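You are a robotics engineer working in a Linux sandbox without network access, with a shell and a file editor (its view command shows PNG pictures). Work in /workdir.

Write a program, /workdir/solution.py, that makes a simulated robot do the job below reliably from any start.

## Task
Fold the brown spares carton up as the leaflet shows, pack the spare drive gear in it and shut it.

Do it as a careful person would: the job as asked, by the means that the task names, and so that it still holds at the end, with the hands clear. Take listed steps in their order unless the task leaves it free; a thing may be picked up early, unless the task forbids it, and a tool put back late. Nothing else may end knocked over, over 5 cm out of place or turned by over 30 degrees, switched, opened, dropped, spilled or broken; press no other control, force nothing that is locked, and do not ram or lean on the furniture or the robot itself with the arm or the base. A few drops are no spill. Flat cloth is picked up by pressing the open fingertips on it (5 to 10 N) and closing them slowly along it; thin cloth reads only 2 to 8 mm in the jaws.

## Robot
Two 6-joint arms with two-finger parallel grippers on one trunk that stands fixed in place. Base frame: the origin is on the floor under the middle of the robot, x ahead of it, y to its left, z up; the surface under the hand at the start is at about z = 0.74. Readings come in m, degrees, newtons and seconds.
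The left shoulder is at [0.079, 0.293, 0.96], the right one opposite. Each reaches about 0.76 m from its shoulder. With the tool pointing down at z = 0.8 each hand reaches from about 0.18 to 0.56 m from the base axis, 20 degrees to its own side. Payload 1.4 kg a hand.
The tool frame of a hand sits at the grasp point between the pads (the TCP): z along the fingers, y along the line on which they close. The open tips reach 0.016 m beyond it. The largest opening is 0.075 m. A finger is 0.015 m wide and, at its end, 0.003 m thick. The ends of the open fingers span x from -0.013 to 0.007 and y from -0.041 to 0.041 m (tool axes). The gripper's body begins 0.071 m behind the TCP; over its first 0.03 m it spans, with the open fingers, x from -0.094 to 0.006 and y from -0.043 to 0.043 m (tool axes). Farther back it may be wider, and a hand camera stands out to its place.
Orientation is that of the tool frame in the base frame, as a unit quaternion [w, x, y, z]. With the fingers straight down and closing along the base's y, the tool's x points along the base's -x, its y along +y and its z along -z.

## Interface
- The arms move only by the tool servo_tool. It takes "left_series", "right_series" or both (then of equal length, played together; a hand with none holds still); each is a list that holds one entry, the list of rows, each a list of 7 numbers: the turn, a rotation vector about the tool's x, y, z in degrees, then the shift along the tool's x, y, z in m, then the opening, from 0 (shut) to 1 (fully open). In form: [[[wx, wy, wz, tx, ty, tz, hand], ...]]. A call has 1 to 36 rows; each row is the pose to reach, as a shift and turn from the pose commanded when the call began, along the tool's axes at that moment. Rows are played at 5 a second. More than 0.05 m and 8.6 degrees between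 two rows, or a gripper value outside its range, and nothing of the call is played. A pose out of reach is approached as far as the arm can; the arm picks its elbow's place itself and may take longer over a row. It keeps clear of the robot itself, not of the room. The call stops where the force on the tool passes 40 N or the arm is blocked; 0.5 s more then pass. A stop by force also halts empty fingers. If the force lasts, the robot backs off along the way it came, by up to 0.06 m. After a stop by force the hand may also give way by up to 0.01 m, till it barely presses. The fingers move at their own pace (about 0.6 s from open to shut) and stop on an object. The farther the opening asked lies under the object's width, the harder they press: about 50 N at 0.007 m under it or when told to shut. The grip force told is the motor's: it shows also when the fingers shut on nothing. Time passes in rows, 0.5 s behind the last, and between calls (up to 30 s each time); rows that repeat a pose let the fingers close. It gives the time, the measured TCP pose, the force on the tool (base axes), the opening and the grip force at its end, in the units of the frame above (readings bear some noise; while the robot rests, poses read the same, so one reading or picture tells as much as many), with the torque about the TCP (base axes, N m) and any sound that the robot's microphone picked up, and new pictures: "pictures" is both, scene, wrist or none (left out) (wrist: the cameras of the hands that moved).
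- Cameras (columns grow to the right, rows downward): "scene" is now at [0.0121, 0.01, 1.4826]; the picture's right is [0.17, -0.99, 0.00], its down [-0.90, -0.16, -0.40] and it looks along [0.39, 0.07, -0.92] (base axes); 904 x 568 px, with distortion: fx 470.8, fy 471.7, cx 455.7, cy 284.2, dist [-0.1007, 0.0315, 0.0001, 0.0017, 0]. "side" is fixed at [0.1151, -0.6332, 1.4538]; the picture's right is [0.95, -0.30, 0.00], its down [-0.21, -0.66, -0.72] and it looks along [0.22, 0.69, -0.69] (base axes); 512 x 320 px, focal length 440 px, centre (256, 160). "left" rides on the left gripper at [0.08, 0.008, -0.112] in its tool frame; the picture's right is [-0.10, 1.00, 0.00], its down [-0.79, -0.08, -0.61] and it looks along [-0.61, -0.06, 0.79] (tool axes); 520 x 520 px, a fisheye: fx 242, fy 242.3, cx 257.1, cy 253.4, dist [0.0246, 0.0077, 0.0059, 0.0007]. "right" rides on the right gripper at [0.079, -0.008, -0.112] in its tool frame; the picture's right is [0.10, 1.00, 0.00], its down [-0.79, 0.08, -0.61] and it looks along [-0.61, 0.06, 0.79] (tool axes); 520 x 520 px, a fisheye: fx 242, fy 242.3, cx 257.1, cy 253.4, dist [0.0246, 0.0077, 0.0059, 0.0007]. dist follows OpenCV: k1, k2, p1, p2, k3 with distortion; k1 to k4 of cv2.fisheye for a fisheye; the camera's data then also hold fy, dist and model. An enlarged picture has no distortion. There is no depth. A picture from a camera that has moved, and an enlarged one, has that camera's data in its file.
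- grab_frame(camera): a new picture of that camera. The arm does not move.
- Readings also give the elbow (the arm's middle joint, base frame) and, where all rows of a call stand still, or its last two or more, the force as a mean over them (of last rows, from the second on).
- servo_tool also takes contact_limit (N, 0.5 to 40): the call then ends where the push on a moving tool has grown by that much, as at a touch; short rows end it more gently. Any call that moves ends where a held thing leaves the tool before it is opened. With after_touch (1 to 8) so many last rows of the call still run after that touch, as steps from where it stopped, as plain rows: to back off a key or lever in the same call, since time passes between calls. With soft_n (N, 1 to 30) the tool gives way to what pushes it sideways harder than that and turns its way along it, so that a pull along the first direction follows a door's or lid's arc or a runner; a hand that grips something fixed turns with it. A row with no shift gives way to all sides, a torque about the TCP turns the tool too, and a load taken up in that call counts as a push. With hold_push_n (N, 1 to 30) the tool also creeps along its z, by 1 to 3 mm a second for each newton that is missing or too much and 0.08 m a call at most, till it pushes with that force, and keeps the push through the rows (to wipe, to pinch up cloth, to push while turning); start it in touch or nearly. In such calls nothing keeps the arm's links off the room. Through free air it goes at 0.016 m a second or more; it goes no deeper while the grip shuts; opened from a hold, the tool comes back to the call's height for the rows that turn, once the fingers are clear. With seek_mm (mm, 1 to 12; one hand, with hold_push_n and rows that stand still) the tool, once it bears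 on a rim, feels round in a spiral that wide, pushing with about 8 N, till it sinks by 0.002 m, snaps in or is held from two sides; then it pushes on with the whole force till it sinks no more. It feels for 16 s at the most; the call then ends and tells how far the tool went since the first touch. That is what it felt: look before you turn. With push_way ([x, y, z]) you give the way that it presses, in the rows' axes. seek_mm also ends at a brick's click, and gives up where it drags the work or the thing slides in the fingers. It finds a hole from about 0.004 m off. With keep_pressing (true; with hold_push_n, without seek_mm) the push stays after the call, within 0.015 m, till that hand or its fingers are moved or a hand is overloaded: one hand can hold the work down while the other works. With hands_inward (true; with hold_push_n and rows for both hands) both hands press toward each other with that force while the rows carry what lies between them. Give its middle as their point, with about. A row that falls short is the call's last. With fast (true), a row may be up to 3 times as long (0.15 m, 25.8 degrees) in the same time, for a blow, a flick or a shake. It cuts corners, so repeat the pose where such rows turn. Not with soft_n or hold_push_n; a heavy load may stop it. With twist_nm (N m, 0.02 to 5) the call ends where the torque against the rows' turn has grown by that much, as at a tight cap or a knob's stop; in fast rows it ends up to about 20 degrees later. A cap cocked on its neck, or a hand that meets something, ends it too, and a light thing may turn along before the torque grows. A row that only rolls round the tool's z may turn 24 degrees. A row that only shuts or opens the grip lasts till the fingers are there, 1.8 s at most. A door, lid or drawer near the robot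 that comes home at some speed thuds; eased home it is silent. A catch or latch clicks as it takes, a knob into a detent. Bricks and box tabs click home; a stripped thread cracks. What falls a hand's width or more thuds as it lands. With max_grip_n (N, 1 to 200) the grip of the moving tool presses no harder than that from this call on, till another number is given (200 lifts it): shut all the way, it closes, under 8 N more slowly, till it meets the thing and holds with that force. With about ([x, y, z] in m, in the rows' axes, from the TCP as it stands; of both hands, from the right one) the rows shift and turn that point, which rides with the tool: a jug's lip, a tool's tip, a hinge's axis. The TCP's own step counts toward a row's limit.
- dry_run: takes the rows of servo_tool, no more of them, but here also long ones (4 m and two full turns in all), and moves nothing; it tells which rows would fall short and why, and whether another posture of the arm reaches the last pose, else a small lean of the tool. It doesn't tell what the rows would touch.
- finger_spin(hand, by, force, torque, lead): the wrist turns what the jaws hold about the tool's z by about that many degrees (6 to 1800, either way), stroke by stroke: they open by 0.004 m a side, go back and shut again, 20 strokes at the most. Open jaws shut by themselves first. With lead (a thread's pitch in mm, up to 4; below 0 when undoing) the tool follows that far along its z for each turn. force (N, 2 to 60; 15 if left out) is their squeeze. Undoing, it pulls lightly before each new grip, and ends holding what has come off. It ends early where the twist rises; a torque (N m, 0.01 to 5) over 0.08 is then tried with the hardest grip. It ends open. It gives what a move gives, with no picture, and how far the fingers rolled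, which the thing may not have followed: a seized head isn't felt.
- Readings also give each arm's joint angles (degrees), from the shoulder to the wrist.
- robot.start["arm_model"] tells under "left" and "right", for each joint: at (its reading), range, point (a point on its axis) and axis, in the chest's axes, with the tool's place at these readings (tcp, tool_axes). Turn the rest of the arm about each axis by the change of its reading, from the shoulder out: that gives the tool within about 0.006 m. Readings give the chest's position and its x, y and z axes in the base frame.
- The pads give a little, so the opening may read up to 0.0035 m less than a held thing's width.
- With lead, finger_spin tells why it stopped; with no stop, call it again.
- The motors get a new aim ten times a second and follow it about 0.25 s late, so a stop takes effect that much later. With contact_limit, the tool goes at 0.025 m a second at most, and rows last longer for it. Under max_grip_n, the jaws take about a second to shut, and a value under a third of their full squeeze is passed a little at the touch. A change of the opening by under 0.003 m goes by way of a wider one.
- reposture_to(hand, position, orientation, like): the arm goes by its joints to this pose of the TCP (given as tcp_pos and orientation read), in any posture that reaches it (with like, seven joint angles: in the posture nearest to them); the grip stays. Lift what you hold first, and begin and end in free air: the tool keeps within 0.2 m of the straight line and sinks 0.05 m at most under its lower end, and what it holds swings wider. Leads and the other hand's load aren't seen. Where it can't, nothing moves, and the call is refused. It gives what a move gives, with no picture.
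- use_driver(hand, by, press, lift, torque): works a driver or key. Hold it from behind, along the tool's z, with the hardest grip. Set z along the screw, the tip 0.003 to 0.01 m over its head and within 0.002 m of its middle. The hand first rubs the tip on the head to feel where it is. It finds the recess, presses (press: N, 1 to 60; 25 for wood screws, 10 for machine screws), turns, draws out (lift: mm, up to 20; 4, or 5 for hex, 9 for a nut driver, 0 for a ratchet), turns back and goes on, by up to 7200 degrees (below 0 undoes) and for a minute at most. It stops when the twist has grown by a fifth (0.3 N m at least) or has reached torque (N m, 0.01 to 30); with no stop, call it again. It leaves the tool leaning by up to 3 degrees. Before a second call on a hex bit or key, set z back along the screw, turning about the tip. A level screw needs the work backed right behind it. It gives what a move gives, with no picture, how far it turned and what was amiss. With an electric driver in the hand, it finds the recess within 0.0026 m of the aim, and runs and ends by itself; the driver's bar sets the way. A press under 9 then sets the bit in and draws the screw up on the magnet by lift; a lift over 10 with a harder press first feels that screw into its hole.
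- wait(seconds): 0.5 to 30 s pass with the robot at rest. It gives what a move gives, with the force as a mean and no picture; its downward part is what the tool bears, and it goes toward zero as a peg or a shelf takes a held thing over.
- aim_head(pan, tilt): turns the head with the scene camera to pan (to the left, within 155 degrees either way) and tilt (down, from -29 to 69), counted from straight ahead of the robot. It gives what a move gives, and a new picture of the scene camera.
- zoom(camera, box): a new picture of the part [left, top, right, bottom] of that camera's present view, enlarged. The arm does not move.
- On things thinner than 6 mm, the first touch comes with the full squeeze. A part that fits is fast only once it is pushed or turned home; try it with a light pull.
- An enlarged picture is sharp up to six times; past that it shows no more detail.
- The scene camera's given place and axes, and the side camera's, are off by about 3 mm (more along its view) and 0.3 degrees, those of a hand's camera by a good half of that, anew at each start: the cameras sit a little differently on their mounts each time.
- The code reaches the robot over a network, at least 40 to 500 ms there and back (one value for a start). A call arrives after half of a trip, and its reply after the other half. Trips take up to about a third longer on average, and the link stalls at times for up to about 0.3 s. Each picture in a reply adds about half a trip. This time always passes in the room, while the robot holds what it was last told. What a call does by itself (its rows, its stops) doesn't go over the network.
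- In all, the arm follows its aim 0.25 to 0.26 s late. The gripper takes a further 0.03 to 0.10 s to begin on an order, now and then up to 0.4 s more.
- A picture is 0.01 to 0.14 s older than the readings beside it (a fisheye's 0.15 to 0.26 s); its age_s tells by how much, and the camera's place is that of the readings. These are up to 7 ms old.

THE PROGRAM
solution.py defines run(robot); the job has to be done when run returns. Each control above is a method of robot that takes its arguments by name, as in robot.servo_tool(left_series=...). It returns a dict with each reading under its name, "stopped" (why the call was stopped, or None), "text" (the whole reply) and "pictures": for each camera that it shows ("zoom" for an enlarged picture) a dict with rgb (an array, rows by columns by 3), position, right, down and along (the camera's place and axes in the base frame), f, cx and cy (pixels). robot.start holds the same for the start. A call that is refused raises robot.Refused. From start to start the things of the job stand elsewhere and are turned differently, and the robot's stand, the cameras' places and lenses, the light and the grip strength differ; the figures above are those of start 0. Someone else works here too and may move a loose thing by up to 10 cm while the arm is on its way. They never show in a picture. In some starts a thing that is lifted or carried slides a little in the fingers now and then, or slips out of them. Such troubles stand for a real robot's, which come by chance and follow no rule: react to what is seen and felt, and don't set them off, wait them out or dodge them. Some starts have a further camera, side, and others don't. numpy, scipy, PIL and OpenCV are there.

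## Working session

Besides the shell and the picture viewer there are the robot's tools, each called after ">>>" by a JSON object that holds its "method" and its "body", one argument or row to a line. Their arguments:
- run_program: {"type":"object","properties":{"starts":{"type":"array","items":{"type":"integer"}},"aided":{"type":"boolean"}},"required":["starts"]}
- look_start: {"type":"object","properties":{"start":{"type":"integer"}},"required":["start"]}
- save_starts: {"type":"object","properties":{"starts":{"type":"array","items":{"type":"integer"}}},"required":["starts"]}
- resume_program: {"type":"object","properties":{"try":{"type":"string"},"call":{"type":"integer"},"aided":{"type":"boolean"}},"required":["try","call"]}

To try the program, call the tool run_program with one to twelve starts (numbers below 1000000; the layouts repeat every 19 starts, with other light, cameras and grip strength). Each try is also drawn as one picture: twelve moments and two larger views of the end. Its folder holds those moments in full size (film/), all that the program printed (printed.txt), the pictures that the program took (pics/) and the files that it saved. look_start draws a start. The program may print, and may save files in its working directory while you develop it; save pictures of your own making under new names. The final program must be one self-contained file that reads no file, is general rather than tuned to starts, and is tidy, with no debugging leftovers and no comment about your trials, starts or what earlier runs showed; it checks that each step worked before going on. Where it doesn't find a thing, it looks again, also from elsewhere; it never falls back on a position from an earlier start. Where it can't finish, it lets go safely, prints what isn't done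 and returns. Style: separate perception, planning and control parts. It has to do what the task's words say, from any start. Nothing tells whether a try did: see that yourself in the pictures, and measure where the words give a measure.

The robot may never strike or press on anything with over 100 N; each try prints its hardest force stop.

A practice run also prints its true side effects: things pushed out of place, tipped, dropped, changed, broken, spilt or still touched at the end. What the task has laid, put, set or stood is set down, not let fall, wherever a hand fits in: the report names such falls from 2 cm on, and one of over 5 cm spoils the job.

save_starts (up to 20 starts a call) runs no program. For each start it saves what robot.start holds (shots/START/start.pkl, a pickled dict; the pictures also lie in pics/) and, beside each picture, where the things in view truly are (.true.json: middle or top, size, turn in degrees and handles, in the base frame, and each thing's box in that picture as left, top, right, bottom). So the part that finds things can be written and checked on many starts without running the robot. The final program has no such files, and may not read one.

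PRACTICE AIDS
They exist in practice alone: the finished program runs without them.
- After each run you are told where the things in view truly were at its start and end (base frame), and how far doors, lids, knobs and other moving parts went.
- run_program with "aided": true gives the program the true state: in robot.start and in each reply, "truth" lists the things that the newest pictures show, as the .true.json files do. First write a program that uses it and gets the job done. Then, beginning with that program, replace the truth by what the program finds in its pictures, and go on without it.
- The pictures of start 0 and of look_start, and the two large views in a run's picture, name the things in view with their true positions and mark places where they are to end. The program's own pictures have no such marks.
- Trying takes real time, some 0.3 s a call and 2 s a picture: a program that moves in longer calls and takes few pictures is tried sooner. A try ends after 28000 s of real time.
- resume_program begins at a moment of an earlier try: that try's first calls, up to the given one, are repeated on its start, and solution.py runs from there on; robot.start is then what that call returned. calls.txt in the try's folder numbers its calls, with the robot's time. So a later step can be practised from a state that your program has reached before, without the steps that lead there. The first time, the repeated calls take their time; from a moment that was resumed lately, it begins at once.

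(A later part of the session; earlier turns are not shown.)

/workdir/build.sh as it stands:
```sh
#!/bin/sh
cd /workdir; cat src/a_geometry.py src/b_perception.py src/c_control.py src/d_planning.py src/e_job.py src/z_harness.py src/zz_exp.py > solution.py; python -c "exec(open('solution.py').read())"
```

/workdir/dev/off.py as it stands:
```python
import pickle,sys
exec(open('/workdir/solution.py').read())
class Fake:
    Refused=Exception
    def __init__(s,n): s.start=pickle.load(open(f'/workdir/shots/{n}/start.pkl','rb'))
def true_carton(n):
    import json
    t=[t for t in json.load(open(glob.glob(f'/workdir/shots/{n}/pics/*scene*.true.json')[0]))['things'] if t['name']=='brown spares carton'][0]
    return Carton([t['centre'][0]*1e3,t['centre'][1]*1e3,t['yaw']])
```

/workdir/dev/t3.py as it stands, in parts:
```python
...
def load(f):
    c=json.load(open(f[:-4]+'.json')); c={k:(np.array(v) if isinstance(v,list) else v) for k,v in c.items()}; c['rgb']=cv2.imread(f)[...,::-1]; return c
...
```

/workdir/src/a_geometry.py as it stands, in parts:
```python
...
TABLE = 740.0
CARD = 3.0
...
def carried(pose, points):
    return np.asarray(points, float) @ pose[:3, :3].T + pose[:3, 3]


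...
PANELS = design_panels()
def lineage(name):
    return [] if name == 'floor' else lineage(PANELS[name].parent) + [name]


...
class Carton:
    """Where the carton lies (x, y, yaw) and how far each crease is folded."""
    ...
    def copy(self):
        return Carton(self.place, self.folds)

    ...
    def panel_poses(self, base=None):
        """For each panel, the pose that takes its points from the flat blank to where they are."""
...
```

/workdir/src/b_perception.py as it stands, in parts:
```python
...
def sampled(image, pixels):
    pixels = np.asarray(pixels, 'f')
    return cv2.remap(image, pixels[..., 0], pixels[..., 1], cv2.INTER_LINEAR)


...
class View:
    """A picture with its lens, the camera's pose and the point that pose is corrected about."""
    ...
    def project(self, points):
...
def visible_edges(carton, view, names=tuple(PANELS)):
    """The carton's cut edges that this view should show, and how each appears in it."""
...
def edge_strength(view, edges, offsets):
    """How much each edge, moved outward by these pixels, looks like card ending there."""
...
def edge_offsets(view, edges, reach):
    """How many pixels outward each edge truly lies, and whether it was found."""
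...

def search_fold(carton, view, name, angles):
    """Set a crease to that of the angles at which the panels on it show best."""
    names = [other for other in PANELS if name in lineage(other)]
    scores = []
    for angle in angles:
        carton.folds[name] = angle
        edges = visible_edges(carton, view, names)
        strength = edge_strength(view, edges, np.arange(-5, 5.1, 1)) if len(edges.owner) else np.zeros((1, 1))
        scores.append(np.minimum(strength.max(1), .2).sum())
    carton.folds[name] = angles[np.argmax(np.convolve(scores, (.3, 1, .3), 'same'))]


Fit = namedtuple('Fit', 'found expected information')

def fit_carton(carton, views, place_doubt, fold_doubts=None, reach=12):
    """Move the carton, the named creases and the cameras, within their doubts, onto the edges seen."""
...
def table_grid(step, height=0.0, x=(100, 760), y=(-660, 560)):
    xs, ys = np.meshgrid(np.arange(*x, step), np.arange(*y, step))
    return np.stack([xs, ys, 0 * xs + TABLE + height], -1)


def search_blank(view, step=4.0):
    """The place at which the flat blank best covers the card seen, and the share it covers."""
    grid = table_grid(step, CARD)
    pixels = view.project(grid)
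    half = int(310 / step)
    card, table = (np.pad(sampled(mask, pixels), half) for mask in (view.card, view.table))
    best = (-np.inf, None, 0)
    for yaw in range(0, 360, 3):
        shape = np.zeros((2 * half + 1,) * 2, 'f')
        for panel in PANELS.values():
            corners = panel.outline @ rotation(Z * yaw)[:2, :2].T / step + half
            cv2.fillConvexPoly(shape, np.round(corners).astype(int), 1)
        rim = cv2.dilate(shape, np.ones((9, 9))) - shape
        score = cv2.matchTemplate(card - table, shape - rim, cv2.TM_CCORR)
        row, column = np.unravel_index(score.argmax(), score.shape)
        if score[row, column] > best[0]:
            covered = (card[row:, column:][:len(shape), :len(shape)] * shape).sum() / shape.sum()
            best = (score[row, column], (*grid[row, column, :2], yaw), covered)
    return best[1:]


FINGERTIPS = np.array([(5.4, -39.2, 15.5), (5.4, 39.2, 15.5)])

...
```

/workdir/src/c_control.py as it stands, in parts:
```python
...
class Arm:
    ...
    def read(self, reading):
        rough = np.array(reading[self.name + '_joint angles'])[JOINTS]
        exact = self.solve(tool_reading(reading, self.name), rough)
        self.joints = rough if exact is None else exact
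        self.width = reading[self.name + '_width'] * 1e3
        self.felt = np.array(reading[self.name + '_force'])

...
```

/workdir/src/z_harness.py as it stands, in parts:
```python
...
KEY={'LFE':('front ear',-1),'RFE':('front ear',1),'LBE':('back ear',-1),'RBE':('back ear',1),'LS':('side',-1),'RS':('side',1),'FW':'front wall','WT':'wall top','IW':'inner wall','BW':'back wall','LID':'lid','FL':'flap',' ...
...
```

>>> {"method": "resume_program", "body": {
  "try": "040_start8",
  "call": 176,
  "aided": true
}}

```text
start 8: the program ran to its end; ended at 872 s after 160 calls; force stops 0; side effects: none; picture: runs/046_start8/film.png
truly, at the start (base frame, m): brown spares carton middle [0.36, -0.005, 0.741], turned -156.0 degrees; spare drive gear middle [0.487, 0.202, 0.759], turned -17.0 degrees; brown spares carton inside top [0.361, -0.007, 0.743], turned -156.0 degrees; brown spares carton right back ear middle [0.3, -0.127, 0.741], turned to 0.0 degrees (shut 90.0, open 0.0); brown spares carton back wall middle [0.396, -0.087, 0.741], turned to -0.0 degrees (shut 90.0, open 0.0); brown spares carton right side middle [0.265, -0.047, 0.741], turned to -0.0 degrees (shut 90.0, open 0.0); brown spares carton right lid wing middle [0.346, -0.203, 0.741], turned to 0.0 degrees (shut 90.0, open 0.0); brown spares carton lid middle [0.43, -0.164, 0.741], turned to -0.0 degrees (shut 90.0, open 0.0); brown spares carton right front ear middle [0.23, 0.034, 0.741], turned to -0.0 degrees (shut 90.0, open 0.0); brown spares carton front wall middle [0.324, 0.077, 0.741], turned to -0.0 degrees (shut 90.0, open 0.0); brown spares carton left back ear middle [0.491, -0.044, 0.741], turned to 0.0 degrees (shut 90.0, open 0.0); brown spares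 carton left side middle [0.456, 0.037, 0.741], turned to -0.0 degrees (shut 90.0, open 0.0); brown spares carton wall top middle [0.312, 0.105, 0.741], turned to -0.0 degrees (shut 90.0, open 0.0); brown spares carton left lid wing middle [0.515, -0.13, 0.741], turned to 0.0 degrees (shut 90.0, open 0.0); brown spares carton lid flap middle [0.461, -0.236, 0.741], turned to -0.0 degrees (shut 90.0, open 0.0); brown spares carton inner wall middle [0.3, 0.133, 0.741], turned to -0.0 degrees (shut 90.0, open 0.0)
truly, at the end (base frame, m): brown spares carton middle [0.346, 0.027, 0.741], turned -179.0 degrees; spare drive gear middle [0.35, 0.026, 0.762], turned -6.0 degrees; brown spares carton inside top [0.346, 0.025, 0.743], turned -179.0 degrees; brown spares carton wall top middle [0.345, 0.086, 0.797], turned to 75.4 degrees (shut 90.0, open 0.0); brown spares carton right front ear middle [0.298, 0.085, 0.769], turned to 89.6 degrees (shut 90.0, open 0.0); brown spares carton front wall middle [0.345, 0.089, 0.769], turned to 89.7 degrees (shut 90.0, open 0.0); brown spares carton inner wall middle [0.345, 0.082, 0.771], turned to 103.7 degrees (shut 90.0, open 0.0); brown spares carton lid flap middle [0.345, 0.077, 0.767], turned to 84.3 degrees (shut 90.0, open 0.0); brown spares carton left front ear middle [0.392, 0.086, 0.769], turned to 89.6 degrees (shut 90.0, open 0.0); brown spares carton right back ear middle [0.3, -0.032, 0.769], turned to 89.5 degrees (shut 90.0, open 0.0); brown spares carton back wall middle [0.347, -0.035, 0.769], turned to 87.9 degrees (shut 90.0, open 0.0); brown spares carton left back ear middle [0.394, -0.031, 0.769], turned to 89.5 degrees (shut 90.0, open 0.0); brown spares carton right side middle [0.269, 0.026, 0.769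], turned to 89.9 degrees (shut 90.0, open 0.0); brown spares carton right lid wing middle [0.274, 0.021, 0.773], turned to 89.2 degrees (shut 90.0, open 0.0); brown spares carton lid middle [0.346, 0.02, 0.793], turned to 95.5 degrees (shut 90.0, open 0.0)
truly, parts that move: brown spares carton right back ear turns from 90 (shut) to 0 (open) degrees: 0 at the start, 0 to 90.4 on the way, 89.5 at the end; brown spares carton back wall turns from 90 (shut) to 0 (open) degrees: -0 at the start, -0.3 to 90.5 on the way, 87.9 at the end; brown spares carton right side turns from 90 (shut) to 0 (open) degrees: -0 at the start, -0 to 89.9 on the way, 89.9 at the end; brown spares carton right lid wing turns from 90 (shut) to 0 (open) degrees: 0 at the start, 0 to 151.1 on the way, 89.2 at the end; brown spares carton lid turns from 90 (shut) to 0 (open) degrees: -0 at the start, -0.1 to 95.5 on the way, 95.5 at the end; brown spares carton right front ear turns from 90 (shut) to 0 (open) degrees: -0 at the start, -0 to 90.8 on the way, 89.6 at the end; brown spares carton front wall turns from 90 (shut) to 0 (open) degrees: -0 at the start, -0 to 90.6 on the way, 89.7 at the end; brown spares carton left back ear turns from 90 (shut) to 0 (open) degrees: 0 at the start, 0 to 90.4 on the way, 89.5 at the end
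 tip [14.6 25.1 85.3] off [-0.4 -0.6  1.3] F [0.7 0.6 2.8] w 0.0 F tip [ 14.1 -63.9 107.4] off [-0.9  0.4  0.3] F [-1.  -0.4  2.2] w 0.0 | WT=75 LID=51
[307] flap B tip [14.2 25.7 82.6] off [-0.8  0.9  0.1] F [3.3 1.  1.6] w 0.0 F tip [ 14.5 -62.2  95.1] off [-0.5  0.  -1.3] F [-0.5 -1.1  2.2] w 0.0 | LID=53 FL=76
[309] flap B tip [14.9 22.8 84.9] off [-0.1 -1.7  2.2] F [2.5 1.3 0.5] w 0.0 F tip [  4.3 -56.8  89.9] off [-0.7  0.9 -1.6] F [ 3.3 -1.3  1.9] w 0.0 | LID=54 FL=86
[311] flap B tip [14.8 22.7 85. ] off [-0.2 -1.8  2.3] F [1.7 2.1 1.4] w 0.0 F tip [ 14.7 -50.4  87.5] off [-0.2  1.1  0.3] F [-1.3 -2.9  0.8] w 0.0 | LID=53 FL=97
[313] flap B tip [14.9 22.7 85.2] off [-0.1 -1.9  2.5] F [1.3 2.9 2.1] w 0.0 F tip [  4.8 -42.9  86. ] off [-0.2  2.2  1.4] F [-0.3 -2.2  0.9] w 0.0 | FL=109
[315] down B tip [ 5.5 19.2 80.5] off [ 0.4 -2.1  3. ] F [1.3 5.2 4.9] w 0.0 F tip [ 14.8 -45.3  76.8] off [-0.2  3.5  1.8] F [ 0.3 -1.7  0.8] w 0.0 | LID=58 FL=110
[317] down B tip [ 5.7 17.2 76.7] off [ 0.7 -1.8  3.9] F [-0.1  4.   6.4] w 0.0 F tip [ 15.5 -47.1  70.7] off [0.5 3.1 2. ] F [-0.2 -2.1  0.3] w 0.0 | LID=64 FL=109
[319] down B tip [ 5.9 15.1 72.9] off [ 0.8 -2.   4.9] F [-0.5  5.5  6.4] w 0.0 F tip [  5.2 -48.6  67.8] off [0.1 3.1 2.6] F [ 0.9 -2.8 -0.4] w 0.0 | LID=69 FL=108
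[321] flap free B tip [15.  17.1 65.3] off [ 0.1  0.  -0.7] F [-1.1  0.2  2.7] w 0.0 F tip [ 16.8 -72.4 115.4] off [ 1.8  0.2 -1.8] F [-0.5  0.2 -3.6] w 0.0 | LBE=89 RBE=89 BW=87 LID=83 FL=94
[323] shut B tip [14.6 15.7 54.1] off [-0.3  0.3 -0.7] F [0.5 1.1 5.4] w 0.0 F tip [ 16.6 -72.5 115.4] off [ 1.6  0.1 -1.8] F [-0.5  0.2 -2. ] w 0.0 | LBE=90 RBE=90 LS=90 RS=90 BW=88 LID=94 FL=86
[326] pressed B tip [14.7 16.  53.3] off [-0.2  0.5 -1.5] F [ 1.1 -0.   5.7] w 0.0 F tip [ 15.  -47.   48.1] off [ 0.1 -4.9 -7.4] F [ 0.4 -1.8  8.8] w 0.0 | LID=96 FL=84
[329] back off B tip [  5.1  33.5 105.7] off [ 0.1 -0.  -1.1] F [ 1.2 -1.3 -2.4] w 0.0 F tip [ 15.  -47.1  48.2] off [ 0.1 -5.  -7.2] F [-0.8 -0.9  8.3] w 0.0 |
[331] front off B tip [  5.2  33.5 105.8] off [ 0.2 -0.  -1. ] F [-1.8 -1.3 -1. ] w 0.0 F tip [ 15.  -59.4 106.3] off [ 0.   0.4 -1.5] F [-0.6 -0.4 -2.7] w 0.0 |
[334] end B tip [ 48.4 418.6 155. ] off [1.4 0.8 0.5] F [-1.5  0.9 -0.9] w 74.9 F tip [  93.7 -439.9  154.7] off [-1.8  1.7  0.2] F [ 1.3  0.9 -0.3] w 74.9 |
  cpu 1.8
[336] CHECKPOINT after shut call 336 | LFE=90 RFE=90 LBE=90 RBE=90 LS=90 RS=90 FW=90 WT=75 IW=104 BW=88 LID=96 FL=84 LW=88 RW=89 @=(346, 27, 741, 181, 0)
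```

```bash
cd /workdir; sed -n 16,200p runs/046_start8/printed.txt | cut -c1-230 | head -70; ls runs/046_start8/pics | tail -32 | tr '\n' ' '
```

```text
[198] leaned tip [ 10.6 -51.4  18.5] off [0.5 0.3 0.6] F [-0.3  0.2 -0.1] w 9.0 | WT=60 IW=120 @=(340, 6, 742, 180, 0)
  NOTE 200 None ['heard: click, click']
[200] pressed tip [-53.4 -47.7  52.4] off [ 0.   5.3 -2.8] F [-0.5  2.4 25.7] w 0.0 2 | LS=89 RS=89 WT=80 IW=100 @=(339, 5, 742, 180, 0)
[201] unpressed tip [ 10.6 -51.2  18.5] off [0.6 0.3 0.6] F [-0.1 -1.3  0.8] w 9.4 | @=(339, 5, 741, 180, 0)
[202] opened | WT=79
[205] seen [335.6  -2.3 179.3] {} |
  cpu 0.5
[206] CHECKPOINT after front_wall call 206 | LFE=90 RFE=90 LBE=85 RBE=86 LS=89 RS=89 FW=90 WT=79 IW=100 @=(339, 5, 741, 180, 0)
   touch right -0.5 6.0
[211] shut 47.5 50.7 | @=(339, 1, 742, 180, 0)
[212] tilted 38.5 | RBE=85 FL=12 @=(339, 3, 742, 180, 0)
[215] seen [332.3   0.5 179.5] {'flap': 10} | @=(337, 8, 741, 180, 0)
   touch right 0.1 4.1
[220] shut 45.699999999999996 50.07136700383514 | @=(336, 3, 742, 180, 0)
[221] tilted 42.8 | FL=48 @=(336, 4, 742, 180, 0)
[224] seen [330.4   0.6 179.5] {'flap': 26} | FL=24 @=(335, 8, 742, 180, 0)
  cpu 0.4
[225] CHECKPOINT after crease_flap call 225 | LFE=90 RFE=90 LBE=85 RBE=85 LS=89 RS=89 FW=90 WT=79 IW=100 FL=24 @=(335, 8, 742, 180, 0)
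[229] tray tip [  4.9 -62.6  29.2] off [-0.2  1.8  1.3] F [-4.1  3.4  5. ] w 8.6 | WT=78 IW=102 @=(335, 5, 742, 180, 0)
[231] lift tip [  4.6 238.6  88.3] off [-0.4  0.   1.5] F [-3.4  3.2 -2.5] w 0.0 | LID=11 FL=32 @=(335, 6, 742, 180, 1)
[232] lift tip [ 15.1 185.9 152.2] off [0.2 0.2 1.1] F [-3.8  3.1 -1.6] w 0.0 | LID=14
[233] lift tip [ 13.7 110.7 188.3] off [-1.2 -0.4  0.3] F [-1.2  0.4 -1.1] w 0.0 | LBE=87 RBE=87 BW=61 @=(335, 6, 742, 180, 0)
[234] lift tip [ 14.6   8.  184.9] off [-0.3 -1.   1.6] F [ 1.8  2.5 -0.1] w 0.0 | LBE=90 RBE=90 BW=90 LID=16 FL=34 @=(335, 6, 741, 180, 0)
[236] let go | LBE=86 RBE=86 BW=45 LID=4 FL=25
  cpu 0.2
[237] CHECKPOINT after back_wall call 237 | LFE=90 RFE=90 LBE=86 RBE=86 LS=89 RS=89 FW=90 WT=78 IW=102 BW=45 LID=4 FL=25 @=(335, 6, 741, 180, 0)
[241] seen [343.5  68.9 164.8] {'back wall': 45, 'lid': 3, 'flap': 23, ('wing', 1): -3, ('wing', -1): 0} | @=(349, 77, 742, 166, 1)
[243] clamped tip [-112.4  152.    96.4] off [-0.8 -0.3  1.3] F [-0.1  1.   0.6] w 2.5 | @=(349, 77, 742, 166, 0)
[244] turned tip [-43.7 144.9 105.1] off [0.7 2.6 0.6] F [-3.9 -1.5 -0.3] w 2.5 | BW=42 LID=6 FL=-7 LW=149 @=(349, 78, 742, 166, 0)
[246] let go | IW=103 BW=43 LID=4 FL=2 LW=88
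[250] seen [358.4  67.7 201.5] {'back wall': 46, 'lid': 1, 'flap': 6, ('wing', 1): 1, ('wing', -1): 89} | @=(365, 77, 741, 202, 0)
[252] clamped tip [112.8 155.6  95.1] off [0.4 2.3 2.2] F [-1.   0.2  0.6] w 2.5 | BW=44 LID=3 RW=1
[253] turned tip [ 64.  133.1 117.4] off [0.7 1.9 0.9] F [3.3 0.6 2.3] w 2.5 | BW=42 FL=-31 RW=98 @=(364, 78, 741, 202, 0)
[255] let go | BW=39 FL=-9 RW=57 @=(364, 79, 741, 202, 0)
[259] seen [380.1  70.4 180.1] {'back wall': 38, 'lid': 3, 'flap': -7, ('wing', 1): 58, ('wing', -1): 87} | WT=77 @=(385, 77, 742, 181, 0)
[262] clamped tip [ 90.9 149.3 103.4] off [0.5 1.6 0.7] F [ 0.6 -0.2 -0.1] w 2.5 | BW=38 RW=58 @=(384, 77, 742, 181, 0)
[263] turned tip [ 44.2 157.5  93.9] off [0.  1.5 0.8] F [5.7 1.5 1.3] w 2.5 | BW=39 RW=151 @=(385, 76, 742, 181, 0)
[265] let go | RW=89 @=(385, 76, 741, 181, 0)
  cpu 0.9
[266] CHECKPOINT after wings call 266 | LFE=90 RFE=90 LBE=86 RBE=86 LS=89 RS=89 FW=90 WT=77 IW=103 BW=39 LID=3 FL=-9 LW=88 RW=89 @=(385, 76, 741, 181, 0)
[270] seen [318.3  47.5 206.3] {'back wall': 41, 'lid': 1, 'flap': -3, ('wing', 1): 89, ('wing', -1): 88} | @=(323, 56, 742, 207, 0)
[272] clamped tip [ 25.  207.  124.3] off [0.2 1.  1.3] F [ 0.3 -0.8 -0.6] w 2.5 | FL=-6 @=(323, 55, 742, 208, 0)
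[273] turned tip [ 23.9 198.   76.3] off [-0.8 -2.6  0.1] F [ 0.1 -1.   2. ] w 2.5 | IW=104 LID=5 FL=111 @=(324, 55, 742, 208, 0)
[279] seen [340.6  20.  180.1] {'back wall': 33, 'lid': 5, 'flap': 66, ('wing', 1): 88, ('wing', -1): 88} | BW=33 LID=4 FL=65 @=(346, 27, 742, 181, 0)
[282] seen [341.1  19.1 180. ] {'back wall': 32, 'lid': 6, 'flap': 66, ('wing', 1): 88, ('wing', -1): 88} | WT=75 @=(346, 27, 741, 181, 0)
  cpu 0.8
[283] CHECKPOINT after flap call 283 | LFE=90 RFE=90 LBE=86 RBE=86 LS=89 RS=89 FW=90 WT=75 IW=104 BW=33 LID=4 FL=65 LW=88 RW=89 @=(346, 27, 741, 181, 0)
[285] gear seen [481.5 193.5] |
[287] gear near [480.5 194.5] (np.float64(165.8207254086794), 180, 0) |
[289] gripped 29.5 [ 2.9 -1.2  0.4] |
[290] carried 29.5 [ 2.3 -1.6  4.8] |
[291] set [0.35, 0.025, 0.762] 0 |
[293] seen [340.9  19.4 180. ] {'back wall': 32, 'lid': 6, 'flap': 66, ('wing', 1): 89, ('wing', -1): 88} |
  cpu 0.5
[294] CHECKPOINT after pack call 294 | LFE=90 RFE=90 LBE=86 RBE=86 LS=89 RS=89 FW=90 WT=75 IW=104 BW=33 LID=4 FL=65 LW=88 RW=89 @=(346, 27, 741, 181, 0)
[298] wall up B tip [ 14.5  48.2 151.6] off [-0.4 -1.4  2.7] F [ 2.1  1.6 -0.9] w 0.0 F tip [  7.2 -59.6  54.1] off [ 2.1 -0.1 -1.5] F [ 2.1 -0.9 12.4] w 0.0 | RBE=90 WT=76 BW=89 LID=10
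[300] slid B tip [  5.4  37.6 105.5] off [ 0.4 -4.9  7.2] F [-0.1  1.8  4.5] w 0.0 F tip [  7.1 -59.6  54.1] off [ 2.  -0.1 -1.5] F [ 1.6 -0.5 12.2] w 0.0 | LBE=90 BW=90 LID=26 FL=64
[302] wings in B tip [15.6 22.7 87.7] off [ 0.5 -2.8  3.5] F [0.8 0.9 4.7] w 0.0 F tip [  7.1 -59.6  54.1] off [ 2.  -0.1 -1.5] F [ 1.5 -0.9 12.3] w 0.0 | LID=50
[305] at flap B tip [14.6 25.1 85.3] off [-0.4 -0.6  1.3] F [0.7 0.6 2.8] w 0.0 F tip [ 14.1 -63.9 107.4] off [-0.9  0.4  0.3] F [-1.  -0.4  2.2] w 0.0 | WT=75 LID=51
[307] flap B tip [14.2 25.7 82.6] off [-0.8  0.9  0.1] F [3.3 1.  1.6] w 0.0 F tip [ 14.5 -62.2  95.1] off [-0.5  0.  -1.3] F [-0.5 -1.1  2.2] w 0.0 | LID=53 FL=76
[309] flap B tip [14.9 22.8 84.9] off [-0.1 -1.7  2.2] F [2.5 1.3 0.5] w 0.0 F tip [  4.3 -56.8  89.9] off [-0.7  0.9 -1.6] F [ 3.3 -1.3  1.9] w 0.0 | LID=54 FL=86
[311] flap B tip [14.8 22.7 85. ] off [-0.2 -1.8  2.3] F [1.7 2.1 1.4] w 0.0 F tip [ 14.7 -50.4  87.5] off [-0.2  1.1  0.3] F [-1.3 -2.9  0.8] w 0.0 | LID=53 FL=97
[313] flap B tip [14.9 22.7 85.2] off [-0.1 -1.9  2.5] F [1.3 2.9 2.1] w 0.0 F tip [  4.8 -42.9  86. ] off [-0.2  2.2  1.4] F [-0.3 -2.2  0.9] w 0.0 | FL=109
[315] down B tip [ 5.5 19.2 80.5] off [ 0.4 -2.1  3. ] F [1.3 5.2 4.9] w 0.0 F tip [ 14.8 -45.3  76.8] off [-0.2  3.5  1.8] F [ 0.3 -1.7  0.8] w 0.0 | LID=58 FL=110
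[317] down B tip [ 5.7 17.2 76.7] off [ 0.7 -1.8  3.9] F [-0.1  4.   6.4] w 0.0 F tip [ 15.5 -47.1  70.7] off [0.5 3.1 2. ] F [-0.2 -2.1  0.3] w 0.0 | LID=64 FL=109
[319] down B tip [ 5.9 15.1 72.9] off [ 0.8 -2.   4.9] F [-0.5  5.5  6.4] w 0.0 F tip [  5.2 -48.6  67.8] off [0.1 3.1 2.6] F [ 0.9 -2.8 -0.4] w 0.0 | LID=69 FL=108
[321] flap free B tip [15.  17.1 65.3] off [ 0.1  0.  -0.7] F [-1.1  0.2  2.7] w 0.0 F tip [ 16.8 -72.4 115.4] off [ 1.8  0.2 -1.8] F [-0.5  0.2 -3.6] w 0.0 | LBE=89 RBE=89 BW=87 LID=83 FL=94
[323] shut B tip [14.6 15.7 54.1] off [-0.3  0.3 -0.7] F [0.5 1.1 5.4] w 0.0 F tip [ 16.6 -72.5 115.4] off [ 1.6  0.1 -1.8] F [-0.5  0.2 -2. ] w 0.0 | LBE=90 RBE=90 LS=90 RS=90 BW=88 LID=94 FL=86
[326] pressed B tip [14.7 16.  53.3] off [-0.2  0.5 -1.5] F [ 1.1 -0.   5.7] w 0.0 F tip [ 15.  -47.   48.1] off [ 0.1 -4.9 -7.4] F [ 0.4 -1.8  8.8] w 0.0 | LID=96 FL=84
[329] back off B tip [  5.1  33.5 105.7] off [ 0.1 -0.  -1.1] F [ 1.2 -1.3 -2.4] w 0.0 F tip [ 15.  -47.1  48.2] off [ 0.1 -5.  -7.2] F [-0.8 -0.9  8.3] w 0.0 |
353_zoom.json 353_zoom.png 355_zoom.json 355_zoom.png 359_zoom.json 359_zoom.png 361_zoom.json 361_zoom.png 363_zoom.json 363_zoom.png 365_zoom.json 365_zoom.png 367_zoom.json 367_zoom.png 369_zoom.json 369_zoom.png 371_zoom.json 371_zoom.png 373_zoom.json 373_zoom.png 375_zoom.json 375_zoom.png 377_zoom.json 377_zoom.png 380_zoom.json 380_zoom.png 383_zoom.json 383_zoom.png 385_zoom.json 385_zoom.png 389_zoom.json 389_zoom.png 
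```

View /workdir/runs/046_start8/film.png

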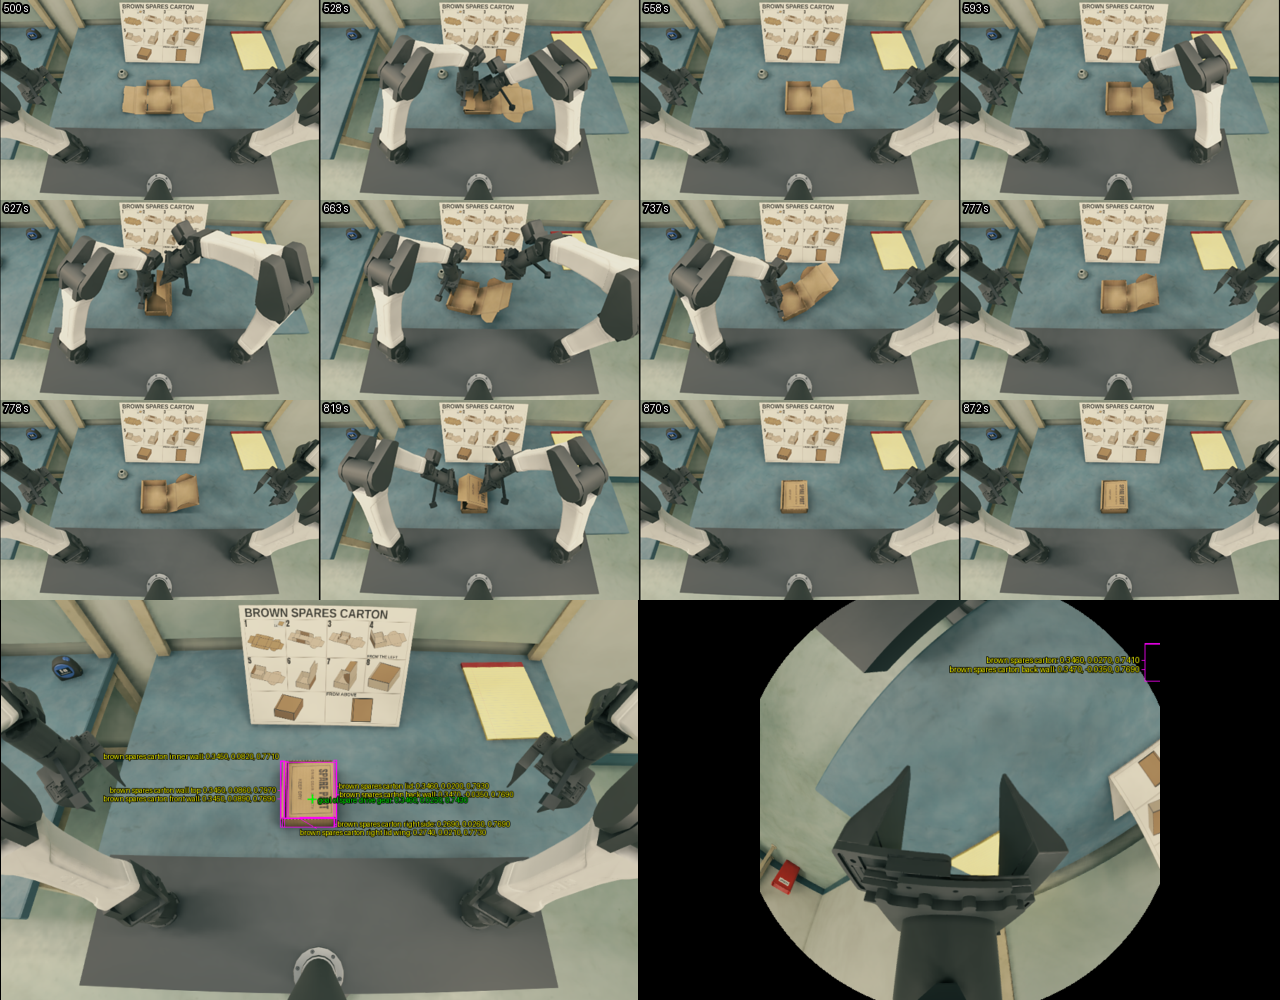

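```bash
cd /workdir; python - <<'EOF'
from PIL import Image
ims=[Image.open(f'runs/046_start8/pics/{n}_zoom.png').convert('RGB') for n in (355,367,375,389)]
print(ims[0].size)
W,H=800,500
m=Image.new('RGB',(2*W,2*H))
for i,im in enumerate(ims): m.paste(im.resize((W,H)),(i%2*W,i//2*H))
m.save('pics/m.png')
EOF
```

```text
(904, 571)
```

View /workdir/pics/m.png

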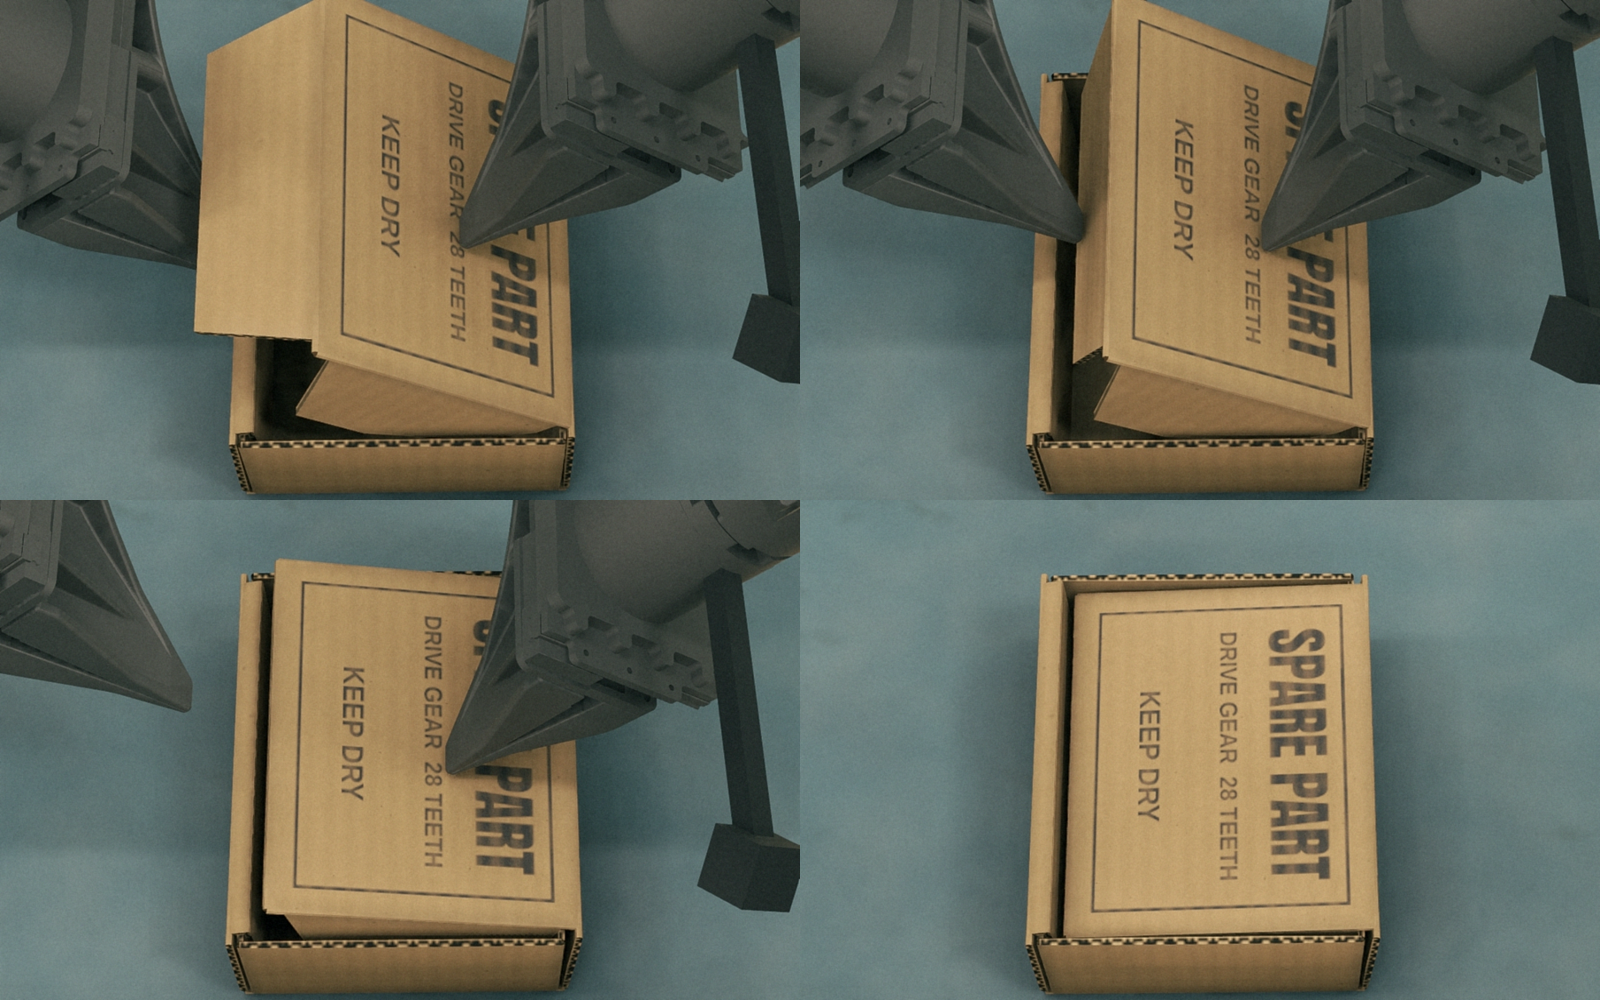

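```bash
cd /workdir; python - <<'EOF'
p='src/b_perception.py'; s=open(p).read()
a=s.index('def search_fold'); b=s.index("Fit = namedtuple")
s=s[:a]+s[b:]
a=s.index('def search_blank'); b=s.index("FINGERTIPS =")
s=s[:a]+'''def silhouette(carton, to_pixels, shape):
    mask = np.zeros(shape, 'f')
    for name, pose in carton.panel_poses().items():
        corners = np.concatenate([np.insert(PANELS[name].outline, 2, face, 1) for face in (0, CARD)])
        hull = cv2.convexHull(np.round(to_pixels(carried(pose, corners))).astype(np.int32))
        cv2.fillConvexPoly(mask, hull, 1)
    return mask


def search_place(carton, view, yaws, step=4.0):
    """Put the carton, folded as it is, where it best covers the card seen; the share that it covers."""
    grid = table_grid(step, CARD)
    pixels, eye, half = view.project(grid), view.pose[:3, 3], int(310 / step)
    card, table = (np.pad(sampled(mask, pixels), half) for mask in (view.card, view.table))

    def shadow(points):
        fall = (points - eye) * (TABLE + CARD - eye[2]) / (points[:, 2:] - eye[2])
        return ((eye + fall)[:, :2] - carton.place[:2]) / step + half

    best = (-np.inf, None, 0)
    for yaw in yaws:
        shape = silhouette(Carton((*carton.place[:2], yaw), carton.folds), shadow, (2 * half + 1,) * 2)
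        rim = cv2.dilate(shape, np.ones((9, 9))) - shape
        score = cv2.matchTemplate(card - table, shape - rim, cv2.TM_CCORR)
        row, column = np.unravel_index(score.argmax(), score.shape)
        if score[row, column] > best[0]:
            covered = (card[row:, column:][:len(shape), :len(shape)] * shape).sum() / shape.sum()
            best = (score[row, column], (*grid[row, column, :2], yaw), covered)
    carton.place = np.array(best[1])
    return best[2]


def misfit(carton, view):
    """The area (mm2) over which the carton covers bare table, or card near it lies uncovered."""
    card, table = view.card[::2, ::2], view.table[::2, ::2]
    shape = silhouette(carton, lambda points: view.project(points) / 2, card.shape)
    scale = 2 * np.linalg.norm(carton.pose[:3, 3] - view.pose[:3, 3]) / view.focal[0]
    return (shape * table + (1 - shape) * card).sum() * scale ** 2


def search_fold(carton, view, name):
    """Set a crease to the angle at which the panels on it show best."""
    names = [other for other in PANELS if name in lineage(other)]
    angles, scores = np.arange(-20 if name == 'flap' else -8, 101, 4.0), []
    for angle in angles:
        carton.folds[name] = angle
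        edges = visible_edges(carton, view, names)
        found = edge_strength(view, edges, np.arange(-5, 5.1)).max(1) > .08 if len(edges.owner) else np.zeros(0)
        scores.append(found.sum() - .5 * (found == 0).sum() - misfit(carton, view) / 60)
    carton.folds[name] = angles[np.argmax(scores)]


def track_carton(carton, view, loose):
    """The carton as this view shows it, and the share of its edges that is found.

    The loose creases are sought both near where they are expected and over all their angles.
    """
    def fitted(guess):
        fit = fit_carton(guess, [view], (8, 8, 3), dict.fromkeys(loose, 10), reach=20)
        found, expected = sum(fit.found.values()), sum(fit.expected.values())
        return found - .5 * (expected - found) - misfit(guess, view) / 60, guess, found / max(expected, 1)

    best = fitted(carton.copy())
    for guess in (best[1].copy(), Carton(best[1].place, carton.folds)):
        before = dict(guess.folds)
        for name in loose:
            search_fold(guess, view, name)
        if all(abs(guess.folds[name] - before[name]) < 7 for name in loose):
            break
        searched = fitted(guess)
        best = searched if searched[0] > best[0] + 4 else best
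    return best[1:]


'''+s[b:]
open(p,'w').write(s)
EOF
./build.sh
cat > dev/t25.py <<'EOF'
exec(open('/workdir/dev/off.py').read())
INV={v:k for k,v in KEY.items()}
rng=np.random.default_rng(0)
fs=sorted(f for r in sys.argv[2:] for f in glob.glob(f'/workdir/runs/{r}*/view*.pkl'))
for f in fs:
    pic,pose,pivot,place,folds,tf,T,loose=pickle.load(open(f,'rb'))
    if not loose: continue
    if sys.argv[1]=='wide' and any(k[0]=='side' for k in loose if not isinstance(k,str)): loose=loose+[(e,loose[0][1]) for e in ('front ear','back ear')]
    c=Carton(place,folds); out=[]
    for mode in ('asis','wrong'):
        g=c.copy(); v=View(pic,pose.copy(),pivot.copy(),(.5,.05))
        if mode=='wrong':
            k=loose[rng.integers(len(loose))]; g.folds[k]+=rng.choice([-45,-25,25,45]) if 30<g.folds[k]<70 else (rng.choice([25,60]) if g.folds[k]<50 else -rng.choice([25,60]))
        t=time.time(); g,share=track_carton(g,v,loose); t=time.time()-t
        out.append(f"{mode} share {share:.2f} mis {misfit(g,v):.0f} "+' '.join(f"{INV[k]}{g.folds[k]-tf.get(INV[k],0):+.0f}" for k in loose)+f" {t:.1f}s")
    print(f[14:17],f[-7:-4],' '.join(f"{INV[k]}={tf.get(INV[k],0):.0f}" for k in loose),'|',*out,sep='  ')
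EOF
python dev/t25.py wide 040 046
```

```text
040  033  LS=13 LFE=0 LBE=0  |  asis share 0.78 mis 5641 LS-1 LFE-1 LBE+0 0.5s  wrong share 0.77 mis 5627 LS-1 LFE-1 LBE+0 1.1s
040  042  LS=22 LFE=0 LBE=0  |  asis share 0.75 mis 7266 LS-3 LFE-0 LBE+1 0.5s  wrong share 0.75 mis 7266 LS-3 LFE+1 LBE+1 0.5s
040  052  LS=82 LFE=-0 LBE=-0  |  asis share 0.70 mis 7411 LS-1 LFE+1 LBE+1 0.5s  wrong share 0.70 mis 7411 LS-1 LFE+1 LBE+1 0.5s
040  034  LS=14 LFE=0 LBE=1  |  asis share 0.72 mis 861 LS-1 LFE-0 LBE+0 0.5s  wrong share 0.73 mis 1078 LS-1 LFE-0 LBE+0 1.1s
040  043  LS=19 LFE=0 LBE=1  |  asis share 0.69 mis 1204 LS-2 LFE-0 LBE+1 0.5s  wrong share 0.69 mis 1141 LS-2 LFE+0 LBE+1 1.0s
040  053  LS=83 LFE=-1 LBE=-1  |  asis share 0.64 mis 2935 LS-1 LFE+1 LBE+1 0.5s  wrong share 0.65 mis 2902 LS-1 LFE+1 LBE+1 1.0s
040  073  RS=9 RFE=0 RBE=1  |  asis share 0.83 mis 1084 RS-2 RFE+2 RBE+1 0.5s  wrong share 0.83 mis 1374 RS-2 RFE+1 RBE+4 1.0s
040  083  RS=11 RFE=0 RBE=1  |  asis share 0.84 mis 1246 RS-4 RFE+2 RBE+2 0.5s  wrong share 0.85 mis 1451 RS-4 RFE+2 RBE+3 1.0s
040  092  RS=22 RFE=0 RBE=1  |  asis share 0.82 mis 1564 RS-4 RFE-0 RBE+4 0.5s  wrong share 0.83 mis 1590 RS-3 RFE-0 RBE+3 1.1s
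040  102  RS=84 RFE=-6 RBE=-6  |  asis share 0.86 mis 1698 RS-0 RFE-0 RBE-1 0.5s  wrong share 0.86 mis 1623 RS-0 RFE-0 RBE-1 1.0s
040  134  LFE=86 RFE=86  |  asis share 0.81 mis 1172 LFE-1 RFE+1 0.7s  wrong share 0.77 mis 1046 LFE-1 RFE-87 0.7s
040  156  LBE=86 RBE=86  |  asis share 0.83 mis 657 LBE-1 RBE-84 0.7s  wrong share 0.83 mis 657 LBE-1 RBE-84 0.7s
040  166  IW=13  |  asis share 0.86 mis 750 IW+1 0.2s  wrong share 0.85 mis 791 IW+1 0.2s
040  175  IW=18  |  asis share 0.88 mis 766 IW-0 0.2s  wrong share 0.88 mis 765 IW+0 0.2s
046  215  FL=12  |  asis share 0.83 mis 331 FL-3 0.2s  wrong share 0.87 mis 309 FL-2 0.5s
046  224  FL=24  |  asis share 0.84 mis 378 FL+3 0.2s  wrong share 0.84 mis 348 FL+3 0.2s
046  241  BW=45 LID=4 FL=25 RW=0 LW=0  |  asis share 0.73 mis 1688 BW+1 LID-1 FL-3 RW-3 LW+0 0.8s  wrong share 0.76 mis 1663 BW+0 LID-1 FL-3 RW-3 LW+1 1.7s
046  250  BW=43 LID=4 FL=2 RW=0 LW=88  |  asis share 0.59 mis 2597 BW+3 LID-4 FL+3 RW+0 LW+0 0.9s  wrong share 0.61 mis 2520 BW+3 LID-4 FL+4 RW-1 LW-1 0.9s
046  259  BW=39 LID=3 FL=-9 RW=57 LW=88  |  asis share 0.72 mis 3986 BW-1 LID+0 FL+2 RW+1 LW-1 1.7s  wrong share 0.67 mis 3757 BW+0 LID-1 FL+3 RW-4 LW-1 1.6s
046  270  BW=39 LID=3 FL=-9 RW=89 LW=88  |  asis share 0.72 mis 3140 BW+2 LID-2 FL+6 RW-1 LW+0 1.6s  wrong share 0.69 mis 3215 BW+3 LID-3 FL+7 RW+0 LW+0 1.6s
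046  279  BW=33 LID=4 FL=65 RW=89 LW=88  |  asis share 0.70 mis 2675 BW-1 LID+1 FL+0 RW-2 LW-0 1.6s  wrong share 0.71 mis 2904 BW-1 LID+1 FL+0 RW-2 LW-0 1.6s
046  282  BW=33 LID=4 FL=65 RW=89 LW=88  |  asis share 0.74 mis 603 BW-1 LID+1 FL+0 RW-1 LW+0 1.7s  wrong share 0.58 mis 1473 BW-1 LID+1 FL-6 RW-1 LW+0 1.6s
046  293  BW=33 LID=4 FL=65 RW=89 LW=88  |  asis share 0.72 mis 845 BW-1 LID+2 FL+0 RW-1 LW-0 1.6s  wrong share 0.56 mis 1543 BW-1 LID+2 FL-6 RW-1 LW-0 1.6s
```

```bash
cd /workdir; cat > dev/t26.py <<'EOF'
exec(open('/workdir/dev/off.py').read())
from PIL import Image
def draw(c,v,pic):
    im=pic['rgb'].copy(); e=visible_edges(c,v); o,f=edge_offsets(v,e,3)
    im=cv2.resize(im,None,fx=2,fy=2,interpolation=cv2.INTER_CUBIC)
    for p,k in zip(e.pixels,f): cv2.circle(im,tuple(int(round(2*q+.5)) for q in p),2,(0,255,0) if k else (255,0,0),-1)
    return im
if __name__=='__main__':
  pic,pose,pivot,place,folds,tf,T,loose=pickle.load(open('/workdir/runs/040_start8/view156.pkl','rb'))
  v=View(pic,pose,pivot,(.5,.05)); c=Carton(place,folds); fit_carton(c,[v],(8,8,3),dict.fromkeys(loose,10),reach=20)
  A=draw(c,v,pic)
  name=('back ear',1)
  for a in range(-8,101,6):
    c.folds[name]=a; e=visible_edges(c,v,[name]); s=edge_strength(v,e,np.arange(-5,5.1)).max(1) if len(e.owner) else np.zeros(0); print(a,(s>.08).sum(),len(s),round(misfit(c,v)),np.round(np.minimum(s,.4).sum(),1))
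  c.folds[name]=2; B=draw(c,v,pic)
  Image.fromarray(np.hstack([A[250:950,450:1350],B[250:950,450:1350]])).save('/workdir/pics/m.png')
EOF
python dev/t26.py
```

```text
-8 4 36 953 1.7
-2 18 33 733 6.8
4 11 25 640 4.4
10 4 18 640 1.9
16 2 16 640 1.2
22 1 15 640 0.8
28 1 15 640 0.8
34 1 15 640 0.9
40 1 14 640 0.5
46 0 0 640 0.0
52 0 0 640 0.0
58 0 0 640 0.0
64 0 0 640 0.0
70 0 0 640 0.0
76 0 0 640 0.0
82 0 0 640 0.0
88 0 0 640 0.0
94 0 0 640 0.0
100 0 0 640 0.0
```

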